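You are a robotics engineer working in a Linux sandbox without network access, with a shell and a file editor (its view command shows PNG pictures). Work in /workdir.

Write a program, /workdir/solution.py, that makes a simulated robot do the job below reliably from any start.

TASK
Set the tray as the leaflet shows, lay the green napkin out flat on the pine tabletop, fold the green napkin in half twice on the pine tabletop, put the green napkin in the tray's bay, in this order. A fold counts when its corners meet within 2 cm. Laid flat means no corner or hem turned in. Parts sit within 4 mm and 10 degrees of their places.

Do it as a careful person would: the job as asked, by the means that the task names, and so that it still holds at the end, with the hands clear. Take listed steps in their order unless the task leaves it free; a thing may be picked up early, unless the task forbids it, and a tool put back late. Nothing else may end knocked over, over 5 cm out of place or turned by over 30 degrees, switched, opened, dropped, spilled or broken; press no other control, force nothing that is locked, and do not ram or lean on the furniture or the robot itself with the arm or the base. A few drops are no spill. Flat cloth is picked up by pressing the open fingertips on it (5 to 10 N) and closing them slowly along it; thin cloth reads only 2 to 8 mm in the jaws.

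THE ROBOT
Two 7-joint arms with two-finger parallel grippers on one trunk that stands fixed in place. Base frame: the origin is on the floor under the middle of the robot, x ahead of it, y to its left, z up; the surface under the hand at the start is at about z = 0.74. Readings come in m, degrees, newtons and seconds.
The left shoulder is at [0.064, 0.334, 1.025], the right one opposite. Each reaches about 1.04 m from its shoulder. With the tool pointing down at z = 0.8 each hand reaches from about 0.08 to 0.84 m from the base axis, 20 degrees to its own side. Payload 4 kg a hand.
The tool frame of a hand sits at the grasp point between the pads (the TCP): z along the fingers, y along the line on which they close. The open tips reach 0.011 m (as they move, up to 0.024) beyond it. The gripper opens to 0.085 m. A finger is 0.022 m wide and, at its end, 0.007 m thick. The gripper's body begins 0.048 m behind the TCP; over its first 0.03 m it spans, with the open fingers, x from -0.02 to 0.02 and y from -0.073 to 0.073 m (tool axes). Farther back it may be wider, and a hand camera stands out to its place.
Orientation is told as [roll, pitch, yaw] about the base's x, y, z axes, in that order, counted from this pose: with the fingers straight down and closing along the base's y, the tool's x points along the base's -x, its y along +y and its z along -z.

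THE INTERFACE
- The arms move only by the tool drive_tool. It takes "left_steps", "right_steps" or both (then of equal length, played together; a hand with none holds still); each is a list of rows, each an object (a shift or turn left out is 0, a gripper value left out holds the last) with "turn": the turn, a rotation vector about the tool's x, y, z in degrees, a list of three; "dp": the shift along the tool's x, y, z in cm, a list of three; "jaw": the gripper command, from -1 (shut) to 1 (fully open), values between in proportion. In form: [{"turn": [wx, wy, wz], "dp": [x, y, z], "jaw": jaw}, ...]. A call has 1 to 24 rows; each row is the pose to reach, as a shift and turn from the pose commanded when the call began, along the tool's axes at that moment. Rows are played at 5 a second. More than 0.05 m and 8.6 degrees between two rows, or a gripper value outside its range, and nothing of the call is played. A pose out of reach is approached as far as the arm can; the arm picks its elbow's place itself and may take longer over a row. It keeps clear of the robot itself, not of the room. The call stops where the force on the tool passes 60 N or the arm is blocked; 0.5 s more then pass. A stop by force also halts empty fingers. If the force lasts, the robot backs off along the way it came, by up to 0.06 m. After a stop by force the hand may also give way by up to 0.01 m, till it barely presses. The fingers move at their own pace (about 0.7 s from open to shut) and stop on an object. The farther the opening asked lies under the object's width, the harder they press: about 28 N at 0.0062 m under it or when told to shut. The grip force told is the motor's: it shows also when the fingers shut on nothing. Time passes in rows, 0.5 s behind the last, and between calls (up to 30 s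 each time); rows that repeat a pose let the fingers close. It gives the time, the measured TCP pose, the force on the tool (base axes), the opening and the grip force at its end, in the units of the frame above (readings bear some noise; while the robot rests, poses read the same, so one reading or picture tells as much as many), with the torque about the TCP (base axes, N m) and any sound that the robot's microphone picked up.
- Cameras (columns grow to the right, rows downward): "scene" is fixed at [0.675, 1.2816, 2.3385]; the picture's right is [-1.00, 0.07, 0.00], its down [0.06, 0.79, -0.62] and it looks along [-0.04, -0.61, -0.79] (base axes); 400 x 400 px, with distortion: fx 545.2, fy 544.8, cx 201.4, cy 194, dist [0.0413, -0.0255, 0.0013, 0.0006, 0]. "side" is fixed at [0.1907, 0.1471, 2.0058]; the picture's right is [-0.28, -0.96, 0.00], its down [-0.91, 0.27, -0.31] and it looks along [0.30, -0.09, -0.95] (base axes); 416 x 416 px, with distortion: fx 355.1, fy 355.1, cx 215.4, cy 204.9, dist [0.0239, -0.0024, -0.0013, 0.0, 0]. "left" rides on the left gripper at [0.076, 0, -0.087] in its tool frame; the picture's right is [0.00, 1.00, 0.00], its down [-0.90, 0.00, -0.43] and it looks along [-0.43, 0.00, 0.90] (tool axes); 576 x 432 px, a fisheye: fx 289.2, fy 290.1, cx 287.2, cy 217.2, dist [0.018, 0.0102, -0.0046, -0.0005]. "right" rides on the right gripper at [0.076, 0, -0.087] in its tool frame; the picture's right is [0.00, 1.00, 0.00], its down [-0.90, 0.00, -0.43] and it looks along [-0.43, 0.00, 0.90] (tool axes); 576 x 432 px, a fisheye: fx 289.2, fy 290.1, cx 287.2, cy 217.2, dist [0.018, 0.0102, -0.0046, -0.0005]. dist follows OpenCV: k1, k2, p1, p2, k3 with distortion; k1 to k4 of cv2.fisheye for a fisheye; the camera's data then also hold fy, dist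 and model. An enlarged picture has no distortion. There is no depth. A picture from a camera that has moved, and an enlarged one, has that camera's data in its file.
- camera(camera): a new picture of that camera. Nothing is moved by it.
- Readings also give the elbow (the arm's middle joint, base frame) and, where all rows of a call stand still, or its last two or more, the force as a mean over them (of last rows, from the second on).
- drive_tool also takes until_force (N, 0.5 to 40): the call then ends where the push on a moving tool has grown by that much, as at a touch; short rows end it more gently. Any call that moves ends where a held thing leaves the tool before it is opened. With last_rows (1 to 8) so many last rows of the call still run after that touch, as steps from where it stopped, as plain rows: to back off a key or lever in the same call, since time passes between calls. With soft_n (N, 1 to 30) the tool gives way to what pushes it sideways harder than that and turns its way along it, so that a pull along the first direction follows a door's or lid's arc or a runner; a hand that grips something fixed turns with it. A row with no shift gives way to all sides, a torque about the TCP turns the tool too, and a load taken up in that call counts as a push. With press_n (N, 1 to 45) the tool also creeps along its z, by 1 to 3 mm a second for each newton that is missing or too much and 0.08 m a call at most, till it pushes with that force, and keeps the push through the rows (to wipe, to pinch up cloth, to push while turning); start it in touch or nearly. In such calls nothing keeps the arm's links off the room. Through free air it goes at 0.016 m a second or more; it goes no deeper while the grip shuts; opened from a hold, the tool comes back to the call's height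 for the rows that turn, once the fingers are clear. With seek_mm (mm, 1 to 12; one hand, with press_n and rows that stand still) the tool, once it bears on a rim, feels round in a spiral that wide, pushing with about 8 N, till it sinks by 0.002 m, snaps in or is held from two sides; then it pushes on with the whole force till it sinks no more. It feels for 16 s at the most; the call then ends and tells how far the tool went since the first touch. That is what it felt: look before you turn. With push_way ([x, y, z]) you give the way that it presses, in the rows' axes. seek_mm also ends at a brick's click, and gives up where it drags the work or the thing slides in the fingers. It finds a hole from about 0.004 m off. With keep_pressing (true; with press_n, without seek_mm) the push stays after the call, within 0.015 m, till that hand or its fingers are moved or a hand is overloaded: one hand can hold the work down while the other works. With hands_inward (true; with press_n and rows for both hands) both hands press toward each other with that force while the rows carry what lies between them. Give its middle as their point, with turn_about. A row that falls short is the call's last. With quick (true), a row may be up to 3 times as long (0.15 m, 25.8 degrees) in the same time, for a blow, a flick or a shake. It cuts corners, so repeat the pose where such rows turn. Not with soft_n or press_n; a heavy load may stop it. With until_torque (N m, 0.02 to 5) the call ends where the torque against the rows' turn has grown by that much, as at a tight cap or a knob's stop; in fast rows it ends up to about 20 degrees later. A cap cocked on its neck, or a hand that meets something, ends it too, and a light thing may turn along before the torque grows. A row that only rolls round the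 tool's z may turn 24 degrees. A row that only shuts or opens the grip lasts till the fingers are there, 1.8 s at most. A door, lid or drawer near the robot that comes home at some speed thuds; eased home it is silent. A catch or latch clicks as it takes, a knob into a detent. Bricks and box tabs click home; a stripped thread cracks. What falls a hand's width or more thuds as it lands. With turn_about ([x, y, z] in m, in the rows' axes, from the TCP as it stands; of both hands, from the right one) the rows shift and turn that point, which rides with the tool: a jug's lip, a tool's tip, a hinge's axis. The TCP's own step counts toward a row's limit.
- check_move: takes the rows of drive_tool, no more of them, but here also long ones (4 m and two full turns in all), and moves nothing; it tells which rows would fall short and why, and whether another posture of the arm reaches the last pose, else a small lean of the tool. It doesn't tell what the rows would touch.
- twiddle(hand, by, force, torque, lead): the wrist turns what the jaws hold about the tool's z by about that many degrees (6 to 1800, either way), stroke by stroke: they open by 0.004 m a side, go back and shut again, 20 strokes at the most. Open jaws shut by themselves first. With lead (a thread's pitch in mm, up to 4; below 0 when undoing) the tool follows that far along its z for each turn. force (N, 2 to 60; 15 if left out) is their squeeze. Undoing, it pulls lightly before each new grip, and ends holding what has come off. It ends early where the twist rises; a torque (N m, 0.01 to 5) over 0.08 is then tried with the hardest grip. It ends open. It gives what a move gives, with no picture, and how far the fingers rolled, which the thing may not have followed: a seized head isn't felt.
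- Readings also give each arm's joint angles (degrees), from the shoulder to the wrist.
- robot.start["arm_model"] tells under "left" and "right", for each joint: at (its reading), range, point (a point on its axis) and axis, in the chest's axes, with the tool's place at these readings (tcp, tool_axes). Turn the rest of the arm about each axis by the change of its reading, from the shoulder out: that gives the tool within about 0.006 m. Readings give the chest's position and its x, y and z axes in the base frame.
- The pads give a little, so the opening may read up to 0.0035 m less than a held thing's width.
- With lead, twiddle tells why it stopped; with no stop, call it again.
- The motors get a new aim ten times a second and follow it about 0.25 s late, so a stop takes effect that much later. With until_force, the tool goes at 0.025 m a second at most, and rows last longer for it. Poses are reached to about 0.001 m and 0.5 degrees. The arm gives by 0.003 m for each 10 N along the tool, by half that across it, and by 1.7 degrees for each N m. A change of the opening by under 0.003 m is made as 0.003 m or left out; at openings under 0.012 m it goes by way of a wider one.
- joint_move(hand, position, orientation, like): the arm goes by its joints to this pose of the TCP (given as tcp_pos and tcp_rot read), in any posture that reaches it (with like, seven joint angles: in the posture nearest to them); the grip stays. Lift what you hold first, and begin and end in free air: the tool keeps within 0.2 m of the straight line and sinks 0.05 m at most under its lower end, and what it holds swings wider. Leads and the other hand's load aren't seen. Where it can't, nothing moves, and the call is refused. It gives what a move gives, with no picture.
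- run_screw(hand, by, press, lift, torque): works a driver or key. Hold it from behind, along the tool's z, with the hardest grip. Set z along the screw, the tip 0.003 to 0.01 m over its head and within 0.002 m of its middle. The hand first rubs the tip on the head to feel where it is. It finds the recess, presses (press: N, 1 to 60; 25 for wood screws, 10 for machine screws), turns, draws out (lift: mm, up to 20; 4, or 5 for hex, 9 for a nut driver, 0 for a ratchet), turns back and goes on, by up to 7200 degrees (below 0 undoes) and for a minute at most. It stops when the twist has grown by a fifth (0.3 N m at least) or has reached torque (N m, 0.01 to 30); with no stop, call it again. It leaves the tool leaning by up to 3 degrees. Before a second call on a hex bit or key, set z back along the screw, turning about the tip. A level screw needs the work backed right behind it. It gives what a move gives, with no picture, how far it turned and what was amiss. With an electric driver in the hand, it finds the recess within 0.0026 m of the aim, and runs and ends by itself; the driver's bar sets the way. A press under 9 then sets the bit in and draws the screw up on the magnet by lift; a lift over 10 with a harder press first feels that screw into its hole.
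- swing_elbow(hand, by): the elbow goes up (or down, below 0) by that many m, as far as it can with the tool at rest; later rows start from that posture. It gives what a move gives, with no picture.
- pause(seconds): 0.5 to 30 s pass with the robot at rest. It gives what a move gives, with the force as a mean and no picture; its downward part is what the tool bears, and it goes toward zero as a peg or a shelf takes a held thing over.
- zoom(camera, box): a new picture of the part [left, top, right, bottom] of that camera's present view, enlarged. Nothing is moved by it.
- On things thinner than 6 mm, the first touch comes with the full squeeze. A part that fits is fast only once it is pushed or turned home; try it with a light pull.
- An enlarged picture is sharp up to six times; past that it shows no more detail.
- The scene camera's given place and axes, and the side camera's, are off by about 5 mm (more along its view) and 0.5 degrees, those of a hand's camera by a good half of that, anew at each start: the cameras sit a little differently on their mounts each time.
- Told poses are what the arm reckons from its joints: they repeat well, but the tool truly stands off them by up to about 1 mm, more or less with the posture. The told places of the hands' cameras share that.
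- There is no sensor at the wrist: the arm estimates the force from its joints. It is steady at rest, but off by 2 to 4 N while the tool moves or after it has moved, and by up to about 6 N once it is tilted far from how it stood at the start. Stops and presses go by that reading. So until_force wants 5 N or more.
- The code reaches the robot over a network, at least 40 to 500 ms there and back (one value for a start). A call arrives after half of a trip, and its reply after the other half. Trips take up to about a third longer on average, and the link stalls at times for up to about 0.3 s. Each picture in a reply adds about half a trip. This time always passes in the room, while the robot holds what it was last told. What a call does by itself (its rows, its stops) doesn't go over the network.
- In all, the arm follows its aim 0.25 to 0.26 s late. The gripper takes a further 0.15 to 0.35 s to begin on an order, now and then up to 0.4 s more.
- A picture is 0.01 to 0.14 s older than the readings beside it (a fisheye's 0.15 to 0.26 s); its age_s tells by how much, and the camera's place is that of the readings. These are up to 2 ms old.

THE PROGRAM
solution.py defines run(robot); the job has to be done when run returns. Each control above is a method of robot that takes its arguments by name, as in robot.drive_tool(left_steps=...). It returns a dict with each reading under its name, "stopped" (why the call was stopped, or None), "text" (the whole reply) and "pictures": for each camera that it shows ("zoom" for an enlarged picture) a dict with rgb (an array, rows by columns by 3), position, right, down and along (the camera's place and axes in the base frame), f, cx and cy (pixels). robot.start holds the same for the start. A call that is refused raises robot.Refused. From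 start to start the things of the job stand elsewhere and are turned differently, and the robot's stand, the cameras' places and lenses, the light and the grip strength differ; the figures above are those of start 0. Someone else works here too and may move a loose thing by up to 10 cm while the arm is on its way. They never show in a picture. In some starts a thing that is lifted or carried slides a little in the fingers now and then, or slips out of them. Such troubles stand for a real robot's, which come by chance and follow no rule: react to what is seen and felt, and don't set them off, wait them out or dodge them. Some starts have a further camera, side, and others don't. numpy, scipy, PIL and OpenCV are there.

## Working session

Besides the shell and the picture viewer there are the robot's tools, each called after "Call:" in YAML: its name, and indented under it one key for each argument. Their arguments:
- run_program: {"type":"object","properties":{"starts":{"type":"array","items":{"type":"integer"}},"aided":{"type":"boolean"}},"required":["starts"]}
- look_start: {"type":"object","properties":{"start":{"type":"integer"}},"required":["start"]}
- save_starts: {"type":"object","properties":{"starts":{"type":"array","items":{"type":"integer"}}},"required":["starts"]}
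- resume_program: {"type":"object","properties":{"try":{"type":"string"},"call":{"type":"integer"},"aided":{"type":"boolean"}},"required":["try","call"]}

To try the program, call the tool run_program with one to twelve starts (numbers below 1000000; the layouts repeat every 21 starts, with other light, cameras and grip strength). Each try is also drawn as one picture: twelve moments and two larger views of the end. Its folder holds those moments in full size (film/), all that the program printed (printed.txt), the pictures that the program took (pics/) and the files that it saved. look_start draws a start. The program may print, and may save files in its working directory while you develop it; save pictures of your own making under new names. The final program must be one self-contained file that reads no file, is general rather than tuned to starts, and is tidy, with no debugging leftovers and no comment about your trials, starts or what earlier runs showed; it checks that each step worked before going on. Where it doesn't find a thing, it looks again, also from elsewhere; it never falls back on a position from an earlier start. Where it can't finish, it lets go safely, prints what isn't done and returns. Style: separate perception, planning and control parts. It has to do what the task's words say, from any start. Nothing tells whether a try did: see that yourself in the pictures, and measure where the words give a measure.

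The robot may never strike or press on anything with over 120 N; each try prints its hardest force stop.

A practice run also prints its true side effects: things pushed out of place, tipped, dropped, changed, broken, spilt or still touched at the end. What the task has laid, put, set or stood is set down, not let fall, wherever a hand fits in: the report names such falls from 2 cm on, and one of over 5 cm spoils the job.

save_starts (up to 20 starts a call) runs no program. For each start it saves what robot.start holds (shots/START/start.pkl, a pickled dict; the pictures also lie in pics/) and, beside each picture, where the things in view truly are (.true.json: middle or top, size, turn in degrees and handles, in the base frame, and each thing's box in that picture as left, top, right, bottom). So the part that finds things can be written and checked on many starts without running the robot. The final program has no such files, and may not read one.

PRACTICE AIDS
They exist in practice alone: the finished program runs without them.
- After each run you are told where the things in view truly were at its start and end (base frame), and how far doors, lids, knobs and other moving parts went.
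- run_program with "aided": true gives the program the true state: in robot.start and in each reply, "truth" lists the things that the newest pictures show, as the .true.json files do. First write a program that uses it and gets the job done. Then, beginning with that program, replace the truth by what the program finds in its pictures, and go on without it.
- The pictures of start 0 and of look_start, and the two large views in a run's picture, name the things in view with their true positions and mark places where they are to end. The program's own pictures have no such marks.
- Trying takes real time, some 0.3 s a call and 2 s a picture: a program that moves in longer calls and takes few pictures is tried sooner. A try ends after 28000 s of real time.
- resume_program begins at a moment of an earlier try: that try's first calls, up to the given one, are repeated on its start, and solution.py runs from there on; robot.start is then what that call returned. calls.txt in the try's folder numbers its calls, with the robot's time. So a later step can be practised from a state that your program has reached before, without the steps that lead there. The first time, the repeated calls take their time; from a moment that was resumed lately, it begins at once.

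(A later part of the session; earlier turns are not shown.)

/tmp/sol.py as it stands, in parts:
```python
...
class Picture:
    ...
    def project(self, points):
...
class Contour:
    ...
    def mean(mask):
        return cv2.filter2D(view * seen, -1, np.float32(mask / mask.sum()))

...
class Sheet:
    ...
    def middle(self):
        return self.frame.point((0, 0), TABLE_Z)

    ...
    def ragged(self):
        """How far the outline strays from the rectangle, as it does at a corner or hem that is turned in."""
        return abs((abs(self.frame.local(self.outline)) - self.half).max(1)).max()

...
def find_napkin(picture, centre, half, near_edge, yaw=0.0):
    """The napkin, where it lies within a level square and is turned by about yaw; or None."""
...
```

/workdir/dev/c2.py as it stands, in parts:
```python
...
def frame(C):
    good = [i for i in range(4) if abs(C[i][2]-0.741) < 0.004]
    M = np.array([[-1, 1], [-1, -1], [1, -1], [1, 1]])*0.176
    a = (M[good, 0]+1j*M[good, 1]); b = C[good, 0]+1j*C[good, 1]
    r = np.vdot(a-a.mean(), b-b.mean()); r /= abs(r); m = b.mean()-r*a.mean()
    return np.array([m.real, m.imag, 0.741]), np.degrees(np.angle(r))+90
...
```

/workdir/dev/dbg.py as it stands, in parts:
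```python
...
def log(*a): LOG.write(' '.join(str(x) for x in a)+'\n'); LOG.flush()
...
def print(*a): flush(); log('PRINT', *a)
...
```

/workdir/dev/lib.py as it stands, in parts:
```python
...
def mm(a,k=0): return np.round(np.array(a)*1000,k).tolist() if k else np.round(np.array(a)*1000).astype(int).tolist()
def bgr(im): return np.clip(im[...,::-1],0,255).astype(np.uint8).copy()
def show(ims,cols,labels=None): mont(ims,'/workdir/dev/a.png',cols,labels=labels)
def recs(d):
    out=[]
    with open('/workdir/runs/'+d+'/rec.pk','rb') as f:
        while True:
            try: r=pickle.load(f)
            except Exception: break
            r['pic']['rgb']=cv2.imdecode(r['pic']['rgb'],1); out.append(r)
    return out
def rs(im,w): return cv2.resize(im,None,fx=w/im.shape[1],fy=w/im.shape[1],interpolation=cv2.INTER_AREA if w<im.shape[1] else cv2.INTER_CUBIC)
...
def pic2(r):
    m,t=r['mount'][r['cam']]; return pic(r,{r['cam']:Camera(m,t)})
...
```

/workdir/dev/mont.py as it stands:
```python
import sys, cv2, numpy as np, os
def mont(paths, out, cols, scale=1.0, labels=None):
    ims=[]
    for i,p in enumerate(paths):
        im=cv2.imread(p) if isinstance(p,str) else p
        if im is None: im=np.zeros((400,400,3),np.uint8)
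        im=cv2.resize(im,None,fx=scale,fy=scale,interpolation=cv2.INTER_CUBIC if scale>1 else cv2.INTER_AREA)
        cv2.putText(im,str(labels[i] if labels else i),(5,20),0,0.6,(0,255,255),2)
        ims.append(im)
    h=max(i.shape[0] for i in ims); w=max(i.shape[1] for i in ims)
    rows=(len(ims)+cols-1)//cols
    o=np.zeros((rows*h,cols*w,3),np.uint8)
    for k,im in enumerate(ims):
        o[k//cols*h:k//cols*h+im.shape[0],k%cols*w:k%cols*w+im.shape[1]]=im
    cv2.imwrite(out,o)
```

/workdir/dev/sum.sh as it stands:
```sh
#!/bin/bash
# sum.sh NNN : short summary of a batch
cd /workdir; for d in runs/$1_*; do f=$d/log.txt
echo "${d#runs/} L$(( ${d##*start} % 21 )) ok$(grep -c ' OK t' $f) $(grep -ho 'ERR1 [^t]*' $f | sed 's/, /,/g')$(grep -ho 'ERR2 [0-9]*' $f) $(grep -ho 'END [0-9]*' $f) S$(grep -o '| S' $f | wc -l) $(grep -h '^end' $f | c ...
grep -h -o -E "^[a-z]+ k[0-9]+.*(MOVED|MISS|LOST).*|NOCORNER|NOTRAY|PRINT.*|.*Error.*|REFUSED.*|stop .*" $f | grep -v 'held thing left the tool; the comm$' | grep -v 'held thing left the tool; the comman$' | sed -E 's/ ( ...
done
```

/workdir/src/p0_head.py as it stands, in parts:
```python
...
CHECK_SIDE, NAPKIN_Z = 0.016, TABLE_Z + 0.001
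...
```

Call:
run_program:
  starts: [213,225,229,215,227,228,230,223,226,214,217,218]
  aided: true

```text
start 213: the program ran to its end; ended at 414 s after 211 calls; force stops 0; side effects: none; picture: runs/034_start213/film.png
truly, at the start (base frame, m): copper cup middle [0.64, -0.374, 0.76], turned 73.0 degrees; copper cup middle [0.725, -0.388, 0.76], turned -166.0 degrees; salt shaker middle [0.552, -0.313, 0.769], turned 109.0 degrees; pepper shaker middle [0.511, -0.373, 0.769], turned -161.0 degrees; mini white pumpkin middle [0.642, -0.237, 0.76], turned 88.0 degrees; mini orange pumpkin middle [0.547, -0.222, 0.761], turned -93.0 degrees; thanks card middle [0.737, -0.262, 0.776], turned -110.0 degrees; votive candle middle [0.476, -0.278, 0.774], turned -119.0 degrees; votive candle middle [0.967, -0.247, 0.774], turned -9.0 degrees; green napkin middle [0.589, 0.268, 0.74], its own corners [[0.392, 0.416, 0.713], [0.443, 0.069, 0.741], [0.789, 0.125, 0.741], [0.726, 0.473, 0.741]], 100% lying open; pine tabletop top [0.74, 0.1, 0.74], turned -90.0 degrees; tray's bay top [0.584, -0.07, 0.748], turned -90.0 degrees; card block middle [0.737, -0.262, 0.748], turned -110.0 degrees; guest tray middle [0.645, -0.07, 0.753], turned -90.0 degrees
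truly, at the end (base frame, m): copper cup middle [0.784, 0.004, 0.776], turned 74.0 degrees; copper cup middle [0.783, -0.145, 0.776], turned -167.0 degrees; salt shaker middle [0.726, 0.011, 0.785], turned 99.0 degrees; pepper shaker middle [0.726, -0.151, 0.785], turned -161.0 degrees; mini white pumpkin middle [0.725, -0.043, 0.776], turned -90.0 degrees; mini orange pumpkin middle [0.725, -0.099, 0.777], turned -91.0 degrees; thanks card middle [0.787, -0.07, 0.786], turned -90.0 degrees; votive candle middle [0.785, 0.004, 0.794], turned -148.0 degrees; votive candle middle [0.782, -0.145, 0.794], turned -19.0 degrees; green napkin middle [0.589, 0.268, 0.74], its own corners [[0.392, 0.416, 0.713], [0.443, 0.069, 0.741], [0.789, 0.125, 0.741], [0.726, 0.473, 0.741]], 100% lying open; pine tabletop top [0.74, 0.1, 0.74], turned -90.0 degrees; tray's bay top [0.584, -0.07, 0.748], turned -90.0 degrees; guest tray middle [0.645, -0.07, 0.753], turned -90.0 degrees; card block middle [0.737, -0.262, 0.748], turned -110.0 degrees; tray leaflet middle [0.943, 0.053, 0.873], turned -89.0 degrees

start 225: the program ran to its end; ended at 589 s after 285 calls; force stops 0; side effects: none; picture: runs/034_start225/film.png
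truly, at the start (base frame, m): copper cup middle [0.393, -0.367, 0.76], turned 88.0 degrees; copper cup middle [0.576, -0.309, 0.76], turned 65.0 degrees; salt shaker middle [0.407, -0.25, 0.769], turned -78.0 degrees; pepper shaker middle [0.601, -0.432, 0.769], turned -162.0 degrees; mini white pumpkin middle [0.467, -0.413, 0.76], turned -144.0 degrees; mini orange pumpkin middle [0.499, -0.249, 0.761], turned -95.0 degrees; thanks card middle [0.749, -0.31, 0.776], turned -109.0 degrees; votive candle middle [0.862, -0.257, 0.774], turned -27.0 degrees; votive candle middle [0.738, -0.436, 0.774], turned -114.0 degrees; green napkin middle [0.552, 0.316, 0.74], its own corners [[0.379, 0.506, 0.741], [0.366, 0.153, 0.741], [0.717, 0.134, 0.741], [0.729, 0.487, 0.741]], 100% lying open; pine tabletop top [0.64, 0.1, 0.74], turned -90.0 degrees; tray's bay top [0.484, -0.07, 0.748], turned -90.0 degrees; guest tray middle [0.545, -0.07, 0.753], turned -90.0 degrees; tray leaflet middle [0.849, 0.05, 0.873], turned -90.0 degrees
truly, at the end (base frame, m): copper cup middle [0.682, 0.003, 0.776], turned 178.0 degrees; copper cup middle [0.683, -0.144, 0.776], turned 64.0 degrees; salt shaker middle [0.407, -0.25, 0.769], turned -78.0 degrees; pepper shaker middle [0.601, -0.432, 0.769], turned -162.0 degrees; mini white pumpkin middle [0.467, -0.413, 0.76], turned -144.0 degrees; mini orange pumpkin middle [0.499, -0.249, 0.761], turned -95.0 degrees; thanks card middle [0.693, -0.073, 0.767], turned -90.0 degrees; votive candle middle [0.683, -0.145, 0.794], turned -27.0 degrees; votive candle middle [0.682, 0.003, 0.794], turned -114.0 degrees; green napkin middle [0.552, 0.316, 0.74], its own corners [[0.379, 0.506, 0.741], [0.366, 0.153, 0.741], [0.717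, 0.134, 0.741], [0.729, 0.487, 0.741]], 100% lying open; pine tabletop top [0.64, 0.1, 0.74], turned -90.0 degrees; tray's bay top [0.484, -0.07, 0.748], turned -90.0 degrees; tray leaflet middle [0.849, 0.05, 0.873], turned -90.0 degrees; guest tray middle [0.545, -0.07, 0.753], turned -90.0 degrees

start 229: the program ran to its end; ended at 649 s after 306 calls; force stops 0; side effects: none; picture: runs/034_start229/film.png
truly, at the start (base frame, m): copper cup middle [0.791, -0.226, 0.76], turned 154.0 degrees; copper cup middle [0.557, -0.357, 0.76], turned -96.0 degrees; salt shaker middle [0.382, -0.438, 0.769], turned -52.0 degrees; pepper shaker middle [0.405, -0.258, 0.769], turned 165.0 degrees; mini white pumpkin middle [0.456, -0.379, 0.76], turned -69.0 degrees; mini orange pumpkin middle [0.473, -0.301, 0.761], turned -79.0 degrees; thanks card middle [0.688, -0.255, 0.776], turned -51.0 degrees; votive candle middle [0.389, -0.314, 0.774], turned -90.0 degrees; votive candle middle [0.75, -0.395, 0.774], turned -143.0 degrees; green napkin middle [0.547, 0.24, 0.741], its own corners [[0.432, 0.469, 0.741], [0.324, 0.133, 0.741], [0.654, 0.045, 0.777], [0.764, 0.355, 0.741]], 100% lying open; pine tabletop top [0.64, 0.1, 0.74], turned -90.0 degrees; tray's bay top [0.484, -0.07, 0.748], turned -90.0 degrees; guest tray middle [0.545, -0.07, 0.753], turned -90.0 degrees; card block middle [0.688, -0.255, 0.748], turned -51.0 degrees
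truly, at the end (base frame, m): copper cup middle [0.683, -0.144, 0.776], turned -176.0 degrees; copper cup middle [0.683, 0.004, 0.776], turned -97.0 degrees; salt shaker middle [0.626, 0.01, 0.785], turned -52.0 degrees; pepper shaker middle [0.625, -0.15, 0.785], turned 165.0 degrees; mini white pumpkin middle [0.625, -0.043, 0.776], turned -89.0 degrees; mini orange pumpkin middle [0.625, -0.099, 0.777], turned -91.0 degrees; thanks card middle [0.687, -0.07, 0.786], turned -90.0 degrees; votive candle middle [0.684, 0.004, 0.794], turned -141.0 degrees; votive candle middle [0.684, -0.144, 0.794], turned -143.0 degrees; green napkin middle [0.489, -0.068, 0.755], its own corners [[0.397, 0.008, 0.751], [0.404, -0.001, 0.75], [0.399, 0.006, 0.749], [0.405, -0.006, 0.753]], 25% lying open; pine tabletop top [0.64, 0.1, 0.74], turned -90.0 degrees; tray's bay top [0.484, -0.07, 0.748], turned -90.0 degrees; guest tray middle [0.545, -0.07, 0.753], turned -90.0 degrees; card block middle [0.688, -0.255, 0.748], turned -51.0 degrees; tray leaflet middle [0.842, 0.036, 0.873], turned -91.0 degrees

start 215: the program ran to its end; ended at 568 s after 295 calls; force stops 0; side effects: none; picture: runs/034_start215/film.png
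truly, at the start (base frame, m): copper cup middle [0.712, -0.355, 0.76], turned -81.0 degrees; copper cup middle [0.793, -0.422, 0.76], turned 95.0 degrees; salt shaker middle [0.677, -0.426, 0.769], turned -126.0 degrees; pepper shaker middle [0.543, -0.457, 0.769], turned -40.0 degrees; mini white pumpkin middle [0.515, -0.229, 0.76], turned 24.0 degrees; mini orange pumpkin middle [0.641, -0.226, 0.761], turned -86.0 degrees; thanks card middle [0.873, -0.305, 0.776], turned -56.0 degrees; votive candle middle [0.582, -0.39, 0.774], turned -141.0 degrees; votive candle middle [0.726, -0.225, 0.774], turned -30.0 degrees; green napkin middle [0.58, 0.285, 0.739], its own corners [[0.398, 0.392, 0.675], [0.472, 0.062, 0.741], [0.802, 0.182, 0.741], [0.676, 0.512, 0.741]], 100% lying open; pine tabletop top [0.74, 0.1, 0.74], turned -90.0 degrees; tray's bay top [0.584, -0.07, 0.748], turned -90.0 degrees; guest tray middle [0.645, -0.07, 0.753], turned -90.0 degrees
truly, at the end (base frame, m): copper cup middle [0.784, 0.003, 0.776], turned -81.0 degrees; copper cup middle [0.783, -0.144, 0.776], turned 94.0 degrees; salt shaker middle [0.725, 0.011, 0.785], turned -136.0 degrees; pepper shaker middle [0.725, -0.152, 0.785], turned -41.0 degrees; mini white pumpkin middle [0.724, -0.044, 0.776], turned -88.0 degrees; mini orange pumpkin middle [0.726, -0.097, 0.777], turned -90.0 degrees; thanks card middle [0.787, -0.07, 0.786], turned -90.0 degrees; votive candle middle [0.784, 0.003, 0.794], turned -141.0 degrees; votive candle middle [0.783, -0.144, 0.794], turned -29.0 degrees; green napkin middle [0.59, -0.068, 0.752], its own corners [[0.502, 0.001, 0.752], [0.504, 0.002, 0.751], [0.494, 0.003, 0.75], [0.51, 0.002, 0.753]], 26% lying open; pine tabletop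 top [0.74, 0.1, 0.74], turned -90.0 degrees; tray's bay top [0.584, -0.07, 0.748], turned -90.0 degrees; guest tray middle [0.645, -0.07, 0.753], turned -90.0 degrees; tray leaflet middle [0.949, 0.05, 0.873], turned -90.0 degrees; card block middle [0.873, -0.305, 0.748], turned -56.0 degrees

start 227: the program ran to its end; ended at 610 s after 308 calls; force stops 0; side effects: none; picture: runs/034_start227/film.png
truly, at the start (base frame, m): copper cup middle [0.58, -0.318, 0.76], turned -48.0 degrees; copper cup middle [0.535, -0.409, 0.76], turned 91.0 degrees; salt shaker middle [0.496, -0.314, 0.769], turned -69.0 degrees; pepper shaker middle [0.403, -0.427, 0.769], turned 131.0 degrees; mini white pumpkin middle [0.776, -0.304, 0.76], turned 150.0 degrees; mini orange pumpkin middle [0.569, -0.244, 0.761], turned -74.0 degrees; thanks card middle [0.696, -0.29, 0.776], turned -114.0 degrees; votive candle middle [0.864, -0.253, 0.774], turned -70.0 degrees; votive candle middle [0.394, -0.342, 0.774], turned 41.0 degrees; green napkin middle [0.488, 0.291, 0.74], its own corners [[0.295, 0.435, 0.707], [0.345, 0.089, 0.741], [0.689, 0.152, 0.741], [0.62, 0.498, 0.741]], 100% lying open; pine tabletop top [0.64, 0.1, 0.74], turned -90.0 degrees; tray's bay top [0.484, -0.07, 0.748], turned -90.0 degrees; card block middle [0.696, -0.29, 0.748], turned -114.0 degrees; guest tray middle [0.545, -0.07, 0.753], turned -90.0 degrees; tray leaflet middle [0.849, 0.05, 0.873], turned -90.0 degrees
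truly, at the end (base frame, m): copper cup middle [0.683, -0.144, 0.776], turned -48.0 degrees; copper cup middle [0.683, 0.004, 0.776], turned 90.0 degrees; salt shaker middle [0.625, 0.01, 0.785], turned -68.0 degrees; pepper shaker middle [0.625, -0.15, 0.785], turned 131.0 degrees; mini white pumpkin middle [0.625, -0.043, 0.776], turned -91.0 degrees; mini orange pumpkin middle [0.626, -0.099, 0.777], turned -90.0 degrees; thanks card middle [0.687, -0.07, 0.786], turned -89.0 degrees; votive candle middle [0.684, -0.143, 0.794], turned -70.0 degrees; votive candle middle [0.684, 0.004, 0.794], turned -9.0 degrees; green napkin middle [0.486, -0.079, 0.752], its own corners [[0.404, 0.003, 0.752], [0.402, -0.007, 0.751], [0.4, 0.008, 0.752], [0.405, -0.013, 0.753]], 27% lying open; pine tabletop top [0.64, 0.1, 0.74], turned -90.0 degrees; tray's bay top [0.484, -0.07, 0.748], turned -90.0 degrees; guest tray middle [0.545, -0.07, 0.753], turned -90.0 degrees; card block middle [0.695, -0.289, 0.748], turned -114.0 degrees; tray leaflet middle [0.849, 0.05, 0.873], turned -90.0 degrees

start 228: the program ran to its end; ended at 697 s after 319 calls; force stops 0; side effects: none; picture: runs/034_start228/film.png
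truly, at the start (base frame, m): copper cup middle [0.638, -0.241, 0.76], turned -69.0 degrees; copper cup middle [0.703, -0.387, 0.76], turned 73.0 degrees; salt shaker middle [0.474, -0.324, 0.769], turned 88.0 degrees; pepper shaker middle [0.625, -0.308, 0.769], turned 128.0 degrees; mini white pumpkin middle [0.602, -0.414, 0.76], turned 115.0 degrees; mini orange pumpkin middle [0.524, -0.243, 0.761], turned -82.0 degrees; thanks card middle [0.806, -0.31, 0.776], turned -88.0 degrees; votive candle middle [0.884, -0.233, 0.774], turned 67.0 degrees; votive candle middle [0.528, -0.447, 0.774], turned -59.0 degrees; green napkin middle [0.617, 0.315, 0.74], its own corners [[0.391, 0.433, 0.73], [0.5, 0.098, 0.741], [0.835, 0.201, 0.741], [0.725, 0.536, 0.741]], 100% lying open; pine tabletop top [0.74, 0.1, 0.74], turned -90.0 degrees; tray's bay top [0.584, -0.07, 0.748], turned -90.0 degrees; guest tray middle [0.645, -0.07, 0.753], turned -90.0 degrees
truly, at the end (base frame, m): copper cup middle [0.784, 0.004, 0.776], turned -88.0 degrees; copper cup middle [0.783, -0.145, 0.776], turned 73.0 degrees; salt shaker middle [0.725, 0.012, 0.785], turned 67.0 degrees; pepper shaker middle [0.726, -0.151, 0.785], turned 128.0 degrees; mini white pumpkin middle [0.726, -0.042, 0.776], turned -89.0 degrees; mini orange pumpkin middle [0.726, -0.098, 0.777], turned -91.0 degrees; thanks card middle [0.787, -0.07, 0.786], turned -90.0 degrees; votive candle middle [0.783, -0.144, 0.794], turned 67.0 degrees; votive candle middle [0.783, 0.004, 0.794], turned 21.0 degrees; green napkin middle [0.589, -0.077, 0.752], its own corners [[0.5, -0.001, 0.751], [0.5, -0.008, 0.751], [0.498, 0.0, 0.75], [0.507, -0.01, 0.752]], 25% lying open; pine tabletop top [0.74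, 0.1, 0.74], turned -90.0 degrees; tray's bay top [0.584, -0.07, 0.748], turned -90.0 degrees; guest tray middle [0.645, -0.07, 0.753], turned -90.0 degrees; card block middle [0.806, -0.31, 0.748], turned -88.0 degrees; tray leaflet middle [0.949, 0.05, 0.873], turned -90.0 degrees

start 230: the program ran to its end; ended at 483 s after 246 calls; force stops 0; side effects: none; picture: runs/034_start230/film.png
truly, at the start (base frame, m): copper cup middle [0.573, -0.331, 0.76], turned 1.0 degrees; copper cup middle [0.757, -0.292, 0.76], turned -137.0 degrees; salt shaker middle [0.609, -0.273, 0.769], turned -99.0 degrees; pepper shaker middle [0.381, -0.467, 0.769], turned -22.0 degrees; mini white pumpkin middle [0.546, -0.43, 0.76], turned 47.0 degrees; mini orange pumpkin middle [0.444, -0.281, 0.761], turned -120.0 degrees; thanks card middle [0.668, -0.37, 0.776], turned -96.0 degrees; votive candle middle [0.453, -0.359, 0.774], turned 74.0 degrees; votive candle middle [0.379, -0.393, 0.774], turned -136.0 degrees; green napkin middle [0.499, 0.213, 0.74], its own corners [[0.297, 0.371, 0.735], [0.344, 0.021, 0.741], [0.692, 0.062, 0.741], [0.645, 0.411, 0.741]], 100% lying open; pine tabletop top [0.64, 0.05, 0.74], turned -90.0 degrees; tray's bay top [0.484, -0.12, 0.748], turned -90.0 degrees; card block middle [0.668, -0.37, 0.748], turned -96.0 degrees; guest tray middle [0.545, -0.12, 0.753], turned -90.0 degrees
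truly, at the end (base frame, m): copper cup middle [0.683, -0.047, 0.776], turned 1.0 degrees; copper cup middle [0.684, -0.194, 0.776], turned -137.0 degrees; salt shaker middle [0.625, -0.04, 0.785], turned -98.0 degrees; pepper shaker middle [0.625, -0.2, 0.785], turned -30.0 degrees; mini white pumpkin middle [0.626, -0.094, 0.776], turned -89.0 degrees; mini orange pumpkin middle [0.624, -0.147, 0.777], turned -90.0 degrees; thanks card middle [0.687, -0.121, 0.786], turned -89.0 degrees; votive candle middle [0.684, -0.195, 0.794], turned 75.0 degrees; votive candle middle [0.684, -0.047, 0.794], turned -136.0 degrees; green napkin middle [0.486, 0.342, 0.741], its own corners [[0.304, 0.522, 0.738], [0.313, 0.168, 0.74], [0.654, 0.166, 0.741], [0.655, 0.519, 0.741]], 100% lying open; pine tabletop top [0.64, 0.05, 0.74], turned -90.0 degrees; tray's bay top [0.484, -0.12, 0.748], turned -90.0 degrees; guest tray middle [0.545, -0.12, 0.753], turned -90.0 degrees; card block middle [0.668, -0.37, 0.748], turned -96.0 degrees; tray leaflet middle [0.84, 0.008, 0.873], turned -89.0 degrees

start 223: the program ran to its end; ended at 624 s after 315 calls; force stops 0; side effects: none; picture: runs/034_start223/film.png
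truly, at the start (base frame, m): copper cup middle [0.784, -0.321, 0.76], turned -102.0 degrees; copper cup middle [0.621, -0.323, 0.76], turned -176.0 degrees; salt shaker middle [0.567, -0.222, 0.769], turned -25.0 degrees; pepper shaker middle [0.4, -0.276, 0.769], turned -156.0 degrees; mini white pumpkin middle [0.394, -0.371, 0.76], turned 72.0 degrees; mini orange pumpkin middle [0.468, -0.265, 0.761], turned -83.0 degrees; thanks card middle [0.784, -0.198, 0.776], turned -126.0 degrees; votive candle middle [0.537, -0.283, 0.774], turned -179.0 degrees; votive candle middle [0.698, -0.379, 0.774], turned -86.0 degrees; green napkin middle [0.503, 0.274, 0.74], its own corners [[0.378, 0.499, 0.741], [0.296, 0.158, 0.717], [0.621, 0.059, 0.741], [0.715, 0.399, 0.741]], 100% lying open; pine tabletop top [0.64, 0.1, 0.74], turned -90.0 degrees; tray's bay top [0.484, -0.07, 0.748], turned -90.0 degrees; card block middle [0.784, -0.198, 0.748], turned -126.0 degrees; guest tray middle [0.545, -0.07, 0.753], turned -90.0 degrees; tray leaflet middle [0.844, 0.126, 0.873], turned -91.0 degrees
truly, at the end (base frame, m): copper cup middle [0.683, -0.145, 0.776], turned -102.0 degrees; copper cup middle [0.682, 0.003, 0.776], turned -176.0 degrees; salt shaker middle [0.626, 0.01, 0.785], turned -24.0 degrees; pepper shaker middle [0.626, -0.151, 0.785], turned -156.0 degrees; mini white pumpkin middle [0.626, -0.043, 0.776], turned -90.0 degrees; mini orange pumpkin middle [0.625, -0.099, 0.777], turned -91.0 degrees; thanks card middle [0.687, -0.07, 0.786], turned -90.0 degrees; votive candle middle [0.682, 0.003, 0.794], turned -179.0 degrees; votive candle middle [0.683, -0.144, 0.794], turned -85.0 degrees; green napkin middle [0.484, -0.08, 0.752],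 its own corners [[0.401, 0.0, 0.751], [0.399, -0.003, 0.75], [0.399, 0.003, 0.75], [0.405, -0.007, 0.752]], 25% lying open; pine tabletop top [0.64, 0.1, 0.74], turned -90.0 degrees; tray's bay top [0.484, -0.07, 0.748], turned -90.0 degrees; guest tray middle [0.545, -0.07, 0.753], turned -90.0 degrees; card block middle [0.784, -0.198, 0.748], turned -126.0 degrees

start 226: the program ran to its end; ended at 885 s after 423 calls; force stops 0; side effects: none; picture: runs/034_start226/film.png
truly, at the start (base frame, m): copper cup middle [0.711, -0.301, 0.76], turned -128.0 degrees; copper cup middle [0.346, -0.412, 0.76], turned -74.0 degrees; salt shaker middle [0.569, -0.274, 0.769], turned 119.0 degrees; pepper shaker middle [0.33, -0.316, 0.769], turned 64.0 degrees; mini white pumpkin middle [0.612, -0.423, 0.76], turned -25.0 degrees; mini orange pumpkin middle [0.409, -0.23, 0.761], turned -112.0 degrees; thanks card middle [0.646, -0.284, 0.776], turned -90.0 degrees; votive candle middle [0.466, -0.306, 0.774], turned 120.0 degrees; votive candle middle [0.453, -0.43, 0.774], turned 77.0 degrees; green napkin middle [0.483, 0.231, 0.741], its own corners [[0.341, 0.444, 0.741], [0.275, 0.097, 0.741], [0.617, 0.045, 0.77], [0.684, 0.372, 0.741]], 100% lying open; pine tabletop top [0.59, 0.1, 0.74], turned -90.0 degrees; tray's bay top [0.434, -0.07, 0.748], turned -90.0 degrees; guest tray middle [0.495, -0.07, 0.753], turned -90.0 degrees; card block middle [0.646, -0.284, 0.748], turned -90.0 degrees; tray leaflet middle [0.799, 0.05, 0.873], turned -90.0 degrees
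truly, at the end (base frame, m): copper cup middle [0.636, -0.142, 0.776], turned -127.0 degrees; copper cup middle [0.635, 0.005, 0.776], turned -74.0 degrees; salt shaker middle [0.576, 0.011, 0.785], turned 120.0 degrees; pepper shaker middle [0.577, -0.149, 0.785], turned 63.0 degrees; mini white pumpkin middle [0.576, -0.042, 0.776], turned -87.0 degrees; mini orange pumpkin middle [0.576, -0.096, 0.777], turned -89.0 degrees; thanks card middle [0.639, -0.069, 0.786], turned -90.0 degrees; votive candle middle [0.636, -0.141, 0.794], turned 120.0 degrees; votive candle middle [0.634, 0.004, 0.794], turned 78.0 degrees; green napkin middle [0.432, -0.081, 0.752], its own corners [[0.349, -0.005, 0.751], [0.351, -0.006, 0.75], [0.347, 0.0, 0.75], [0.35, -0.01, 0.752]], 26% lying open; pine tabletop top [0.59, 0.1, 0.74], turned -90.0 degrees; tray's bay top [0.436, -0.07, 0.748], turned -89.0 degrees; guest tray middle [0.497, -0.07, 0.753], turned -89.0 degrees; card block middle [0.645, -0.284, 0.748], turned -90.0 degrees; tray leaflet middle [0.799, 0.05, 0.873], turned -90.0 degrees

start 214: the program ran to its end; ended at 593 s after 307 calls; force stops 0; side effects: none; picture: runs/034_start214/film.png
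truly, at the start (base frame, m): copper cup middle [0.613, -0.301, 0.76], turned -59.0 degrees; copper cup middle [0.857, -0.32, 0.76], turned -33.0 degrees; salt shaker middle [0.444, -0.464, 0.769], turned 171.0 degrees; pepper shaker middle [0.366, -0.33, 0.769], turned 50.0 degrees; mini white pumpkin middle [0.547, -0.476, 0.76], turned -44.0 degrees; mini orange pumpkin middle [0.486, -0.309, 0.761], turned -113.0 degrees; thanks card middle [0.756, -0.336, 0.776], turned -69.0 degrees; votive candle middle [0.707, -0.45, 0.774], turned -124.0 degrees; votive candle middle [0.622, -0.435, 0.774], turned -94.0 degrees; green napkin middle [0.51, 0.252, 0.74], its own corners [[0.333, 0.439, 0.741], [0.328, 0.085, 0.741], [0.678, 0.073, 0.741], [0.684, 0.426, 0.741]], 100% lying open; pine tabletop top [0.64, 0.05, 0.74], turned -90.0 degrees; tray's bay top [0.484, -0.12, 0.748], turned -90.0 degrees; card block middle [0.756, -0.336, 0.748], turned -69.0 degrees; guest tray middle [0.545, -0.12, 0.753], turned -90.0 degrees
truly, at the end (base frame, m): copper cup middle [0.682, -0.046, 0.776], turned -58.0 degrees; copper cup middle [0.683, -0.194, 0.776], turned -34.0 degrees; salt shaker middle [0.626, -0.04, 0.785], turned 174.0 degrees; pepper shaker middle [0.625, -0.201, 0.785], turned 6.0 degrees; mini white pumpkin middle [0.625, -0.094, 0.776], turned -88.0 degrees; mini orange pumpkin middle [0.623, -0.147, 0.777], turned -91.0 degrees; thanks card middle [0.687, -0.12, 0.786], turned -90.0 degrees; votive candle middle [0.682, -0.194, 0.794], turned -124.0 degrees; votive candle middle [0.683, -0.046, 0.794], turned -100.0 degrees; green napkin middle [0.485, -0.129, 0.751], its own corners [[0.407, -0.05, 0.751], [0.395, -0.053, 0.751], [0.397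, -0.044, 0.751], [0.405, -0.065, 0.752]], 27% lying open; pine tabletop top [0.64, 0.05, 0.74], turned -90.0 degrees; tray's bay top [0.484, -0.12, 0.748], turned -90.0 degrees; guest tray middle [0.545, -0.12, 0.753], turned -90.0 degrees; tray leaflet middle [0.841, 0.002, 0.873], turned -91.0 degrees; card block middle [0.756, -0.336, 0.748], turned -69.0 degrees

start 217: the program ran to its end; ended at 534 s after 256 calls; force stops 0; side effects: none; picture: runs/034_start217/film.png
truly, at the start (base frame, m): copper cup middle [0.383, -0.336, 0.76], turned -115.0 degrees; copper cup middle [0.587, -0.254, 0.76], turned 168.0 degrees; salt shaker middle [0.515, -0.292, 0.769], turned 90.0 degrees; pepper shaker middle [0.453, -0.352, 0.769], turned -86.0 degrees; mini white pumpkin middle [0.367, -0.241, 0.76], turned 33.0 degrees; mini orange pumpkin middle [0.459, -0.267, 0.761], turned -92.0 degrees; thanks card middle [0.703, -0.28, 0.776], turned -91.0 degrees; votive candle middle [0.804, -0.21, 0.774], turned 124.0 degrees; votive candle middle [0.613, -0.352, 0.774], turned 24.0 degrees; green napkin middle [0.524, 0.246, 0.74], its own corners [[0.307, 0.384, 0.741], [0.387, 0.04, 0.748], [0.73, 0.112, 0.741], [0.651, 0.456, 0.741]], 100% lying open; pine tabletop top [0.64, 0.1, 0.74], turned -90.0 degrees; tray's bay top [0.484, -0.07, 0.748], turned -90.0 degrees; guest tray middle [0.545, -0.07, 0.753], turned -90.0 degrees; tray leaflet middle [0.849, 0.05, 0.873], turned -90.0 degrees; card block middle [0.703, -0.28, 0.748], turned -91.0 degrees
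truly, at the end (base frame, m): copper cup middle [0.686, 0.005, 0.776], turned -36.0 degrees; copper cup middle [0.683, -0.145, 0.776], turned 165.0 degrees; salt shaker middle [0.629, 0.012, 0.785], turned 89.0 degrees; pepper shaker middle [0.625, -0.149, 0.785], turned -87.0 degrees; mini white pumpkin middle [0.627, -0.041, 0.776], turned -88.0 degrees; mini orange pumpkin middle [0.626, -0.097, 0.777], turned -92.0 degrees; thanks card middle [0.688, -0.069, 0.786], turned -91.0 degrees; votive candle middle [0.683, -0.145, 0.794], turned 163.0 degrees; votive candle middle [0.687, 0.005, 0.794], turned 27.0 degrees; green napkin middle [0.505, 0.349, 0.74], its own corners [[0.318, 0.503, 0.741], [0.335, 0.173, 0.741], [0.678, 0.181, 0.741], [0.666, 0.534, 0.741]], 98% lying open; pine tabletop top [0.64, 0.1, 0.74], turned -90.0 degrees; tray's bay top [0.486, -0.065, 0.748], turned -92.0 degrees; guest tray middle [0.547, -0.066, 0.753], turned -92.0 degrees; card block middle [0.703, -0.28, 0.748], turned -91.0 degrees; tray leaflet middle [0.849, 0.05, 0.873], turned -90.0 degrees

start 218: the program ran to its end; ended at 732 s after 349 calls; force stops 0; side effects: none; picture: runs/034_start218/film.png
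truly, at the start (base frame, m): copper cup middle [0.456, -0.463, 0.76], turned 3.0 degrees; copper cup middle [0.443, -0.585, 0.76], turned 118.0 degrees; salt shaker middle [0.392, -0.513, 0.769], turned -170.0 degrees; pepper shaker middle [0.395, -0.378, 0.769], turned 76.0 degrees; mini white pumpkin middle [0.674, -0.585, 0.76], turned -112.0 degrees; mini orange pumpkin middle [0.477, -0.396, 0.761], turned -92.0 degrees; thanks card middle [0.758, -0.47, 0.776], turned -112.0 degrees; votive candle middle [0.84, -0.532, 0.774], turned 131.0 degrees; votive candle middle [0.58, -0.418, 0.774], turned -136.0 degrees; green napkin middle [0.551, 0.112, 0.74], its own corners [[0.465, 0.354, 0.741], [0.347, 0.034, 0.695], [0.631, -0.104, 0.763], [0.778, 0.198, 0.741]], 100% lying open; pine tabletop top [0.69, -0.05, 0.74], turned -90.0 degrees; tray's bay top [0.534, -0.22, 0.748], turned -90.0 degrees; guest tray middle [0.595, -0.22, 0.753], turned -90.0 degrees; card block middle [0.758, -0.47, 0.748], turned -112.0 degrees
truly, at the end (base frame, m): copper cup middle [0.732, -0.294, 0.776], turned 3.0 degrees; copper cup middle [0.732, -0.147, 0.776], turned 115.0 degrees; salt shaker middle [0.674, -0.14, 0.785], turned -169.0 degrees; pepper shaker middle [0.674, -0.301, 0.785], turned 76.0 degrees; mini white pumpkin middle [0.674, -0.193, 0.776], turned -88.0 degrees; mini orange pumpkin middle [0.673, -0.248, 0.777], turned -90.0 degrees; thanks card middle [0.736, -0.22, 0.786], turned -89.0 degrees; votive candle middle [0.732, -0.294, 0.794], turned 129.0 degrees; votive candle middle [0.732, -0.147, 0.794], turned -136.0 degrees; green napkin middle [0.53, -0.227, 0.752], its own corners [[0.442, -0.146, 0.751], [0.443, -0.157, 0.75], [0.442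, -0.15, 0.749], [0.448, -0.157, 0.753]], 27% lying open; pine tabletop top [0.69, -0.05, 0.74], turned -90.0 degrees; tray's bay top [0.533, -0.221, 0.748], turned -90.0 degrees; guest tray middle [0.594, -0.221, 0.753], turned -90.0 degrees; tray leaflet middle [0.893, -0.151, 0.873], turned -90.0 degrees
```

```bash
cd /workdir; dev/sum.sh 034 260; grep -h -o ' J [-0-9 ]*' runs/034*/log.txt | tr '\n' ';'
```

```text
034_start213 L3 ok9   S0 413.8
     PRINT Stopped because the napkin does not show in the shape that it should have. Not done: laying the napkin flat,the first fold,the second fold,putting the napkin in the bay.
034_start214 L4 ok9 ERR1 [2,-1,0] [-3,-9,-2] ERR2 17 END 22 S11 593.3
034_start215 L5 ok9 ERR1 [-6,5,0] [6,-3,-1] ERR2 12 END 16 S9 568.1
034_start217 L7 ok9   S7 534.3
     PRINT Stopped because the napkin does not lie flat. Not done: laying the napkin flat,the first fold,the second fold,putting the napkin in the bay.
034_start218 L8 ok9 ERR1 [-5,-2,0] [2,-5,-2] ERR2 14 END 13 S12 731.6
034_start223 L13 ok9 ERR1 [-3,-1,-1] [-1,-7,-2] ERR2 10 END 12 S12 623.6
034_start225 L15 ok4   S0 588.6
     coppcup k14 g..0/0 MOVED [49,12,0] FAIL t102 n51
     thancar k34 search6 thanc8,oranp7,pepps10,salts8,whitp10 g..-10/0 pre 0.76 [0,1] gap 0.058  h50/50/50 T [-0.7,-0.0] 0.3 aim [0.0,0.0] 0.0 0.76 [0,0,1,0,'tilt',5] z9.9 z10.0 T [-1.0,-0.2] 0.1 aim [2.4,2.2] 0.1 0.58 [2,3,0,1,'tilt',6] z9.9 z10.0 z9.7 z9.6 z9.7 z
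     PRINT Stopped because no thanks card was found standing on the table. Not done: setting the tray,laying the napkin flat,the first fold,the second fold,putting the napkin in the bay.
034_start226 L16 ok9 ERR1 [1,0,-1] [4,-5,-1] ERR2 9 END 11 S19 884.8
     NOCORNER
     NOCORNER
034_start227 L17 ok9 ERR1 [1,-5,0] [1,-15,-4] ERR2 18 END 22 S11 609.8
034_start228 L18 ok9 ERR1 [-1,-2,-1] [-1,-9,-3] ERR2 12 END 14 S9 696.4
034_start229 L19 ok9 ERR1 [-4,-7,-1] [2,-10,-2] ERR2 13 END 16 S10 648.8
034_start230 L20 ok9   S7 483.3
     PRINT Stopped because the napkin could not be brought to the table's edge. Not done: the first fold,the second fold,putting the napkin in the bay.
 J -23 -28 26 ; J 26 -69 50 ; J 25 -76 57 ; J -26 -13 45 ; J 4 -41 55 ; J 7 -63 49 ; J -25 -20 34 ; J 15 -56 52 ; J 19 -60 60 ; J -20 -30 30 ; J 26 -69 51 ; J 22 -80 53 ; J -8 -56 28 ; J 27 -72 48 ; J 25 -86 54 ; J -23 -28 26 ; J 25 -69 50 ; J 19 -80 51 ; J -28 -10 44 ; J 6 -43 56 ; J 5 -63 48 ; J -19 -31 30 ; J 26 -69 52 ; J 24 -81 54 ;
```

```bash
cd /workdir; grep -h -A1 '^thancar' runs/034_start225/log.txt | sed 's/, /,/g' | cut -c1-900; for s in 217 230 226; do grep -h -E '^(lay_flat|first_fold)' runs/034_start$s/log.txt | sed 's/, /,/g' | cut -c1-900; done; cd dev; cat > t21.py <<'E'
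from lib import *
ims=[];lab=[]
for a in sys.argv[1:]:
    d,ks=a.split(':'); R=recs(d); e=int(open('/workdir/runs/'+d+'/log.txt').readline().split('[')[1].split(',')[0])/1000-.225
    for k in map(int,ks.split(',')):
        r=R[k]; p=pic2(r); im=bgr(p.rgb); C=[np.array(o['own_corners']) for o in r['truth'] if 'own_corners' in o][0]
        c=np.r_[C.mean(0)[:2],NAPKIN_Z]; s=find_napkin(p,c,.355,e)
        if s:
            print(d,k,mm(s.middle[:2]),s.frame.yaw,mm(2*s.half),mm(s.ragged()))
            for u in p.project(np.c_[s.outline,np.full(len(s.outline),NAPKIN_Z)])[::3]: cv2.circle(im,tuple(np.round(u).astype(int).tolist()),0,(0,0,255))
        for u in p.project(C): cv2.circle(im,tuple(np.round(u).astype(int).tolist()),3,(255,0,0))
        ims.append(im[:330,90:490] if r['tag']=='survey' else rs(im,400)); lab.append(f'{d[9:]} {k}')
show(ims,3,lab)
E
python t21.py 034_start213:-4,-3 034_start217:-7,-5,-3,-1 034_start230:-5,-3,-1
```

```text
thancar k30 look 1.0 [-2,0,0,1] g-18/-10/18 pre 1.0 [-1,1] gap 0.058  h40/46/51 T [-0.9,0.2] 0.2 aim [-0.3,-0.0] -0.1 1.0 [-3,0,0,0] z-0.9 T [0.8,0.2] 0.0 seen 0.22 [0,5] -1 set [-4,0,0,0,'tilt',5] FAIL t235 n124
thancar k34 search6 thanc8,oranp7,pepps10,salts8,whitp10 look 0.85 [0,-1,0,0,'tilt',5] g0/-10/0 pre 0.76 [0,1] gap 0.058  h50/50/50 T [-0.7,-0.0] 0.3 aim [0.0,0.0] 0.0 0.76 [0,0,1,0,'tilt',5] z9.9 z10.0 T [-1.0,-0.2] 0.1 aim [2.4,2.2] 0.1 0.58 [2,3,0,1,'tilt',6] z9.9 z10.0 z9.7 z9.6 z9.7 z9.8 z9.0 z8.6 T [0.5,0.2] 0.1 aim [0.0,0.0] 0.0 0.58 [4,3,0,0,'tilt',15] z9.7 z9.2 z9.3 z9.1 z8.4 z7.7 z7.5 TROUBLE the thanks card does not go into its seat LOST at [141,0,24] gap 0.058 [([134,-2,54],25)] T [1.3,0.1] -0.0 seen 0.31 [-2,2] 0 set [-8,3,-10,0,'tilt',90] thancar k47 E46 E25 search22 oranp8,salts9,pepps10,whitp9 TROUBLE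 no thanks card was found standing on the table thancar k69 search22 oranp7,salts8,pepps10,whitp10 TROUBLE no thanks card was found standing on the table
PRINT Stopped because no thanks card was found standing on the table. Not done: setting the tray,laying the napkin flat,the first fold,the second fold,putting the napkin in the bay.
lay_flat k51 | S [206,246] 11.8 [350,350] rag 13 ov [13,-64] | S [203,344] -4.5 [330,348] rag 25 ov [-39,-14] | S [187,349] -0.5 [335,345] rag 22 ov [-9,-10] | S [208,350] -1.8 [341,343] rag 26 ov [-30,-27] | S [187,349] 0.2 [340,343] rag 21 ov [-3,-12] | S [203,352] 0.8 [338,342] rag 21 ov [-19,-30] | S [188,351] 1.0 [339,344] rag 17 ov [-2,-14] TROUBLE the napkin does not lie flat
lay_flat k48 | S [180,214] 6.2 [352,350] rag 9 ov [22,-21] | S [214,347] 1.8 [346,351] rag 14 ov [-23,-43] t386 n199
first_fold k50 | S [170,336] -1.8 [347,349] rag 19 ov [8,20] | S [169,342] -0.5 [346,350] rag 24 ov [12,6] | S [168,337] -3.2 [351,352] rag 18 ov [12,20] | S [165,342] -0.5 [346,350] rag 26 ov [14,20] | S [165,342] -0.5 [345,351] rag 20 ov [15,21] TROUBLE the napkin could not be brought to the table's edge
lay_flat k52 | S [217,229] -13.8 [353,352] rag 19 ov [-75,-2] | S [184,350] 1.0 [348,349] rag 13 ov [4,-8] | S [208,351] -0.8 [351,349] rag 14 ov [-22,-27] t479 n247
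first_fold k56 | S [172,349] -1.0 [347,349] rag 11 ov [8,11] | S [171,350] -0.8 [347,350] rag 12 ov [10,12] cnr -11 [0,5] NOCORNER hem [39.6,40.4] MISS lay_flat k60 | S [171,350] -0.8 [347,349] rag 13 ov [10,11] | S [207,352] -0.8 [348,348] rag 13 ov [-24,-26] t567 n285
034_start213 -4 [625, -1] -0.25 [336, 80] 40
034_start213 -3 [633, -20] 0.75 [315, 98] 49
034_start217 -7 [523, 246] 12.0 [350, 350] 11
034_start217 -5 [504, 349] -0.5 [336, 345] 21
034_start217 -3 [504, 349] 0.25 [340, 343] 21
034_start217 -1 [506, 351] 0.75 [340, 343] 18
034_start230 -5 [489, 337] -1.5 [346, 350] 20
034_start230 -3 [487, 337] -3.0 [350, 353] 17
034_start230 -1 [484, 342] -0.5 [345, 351] 23
```

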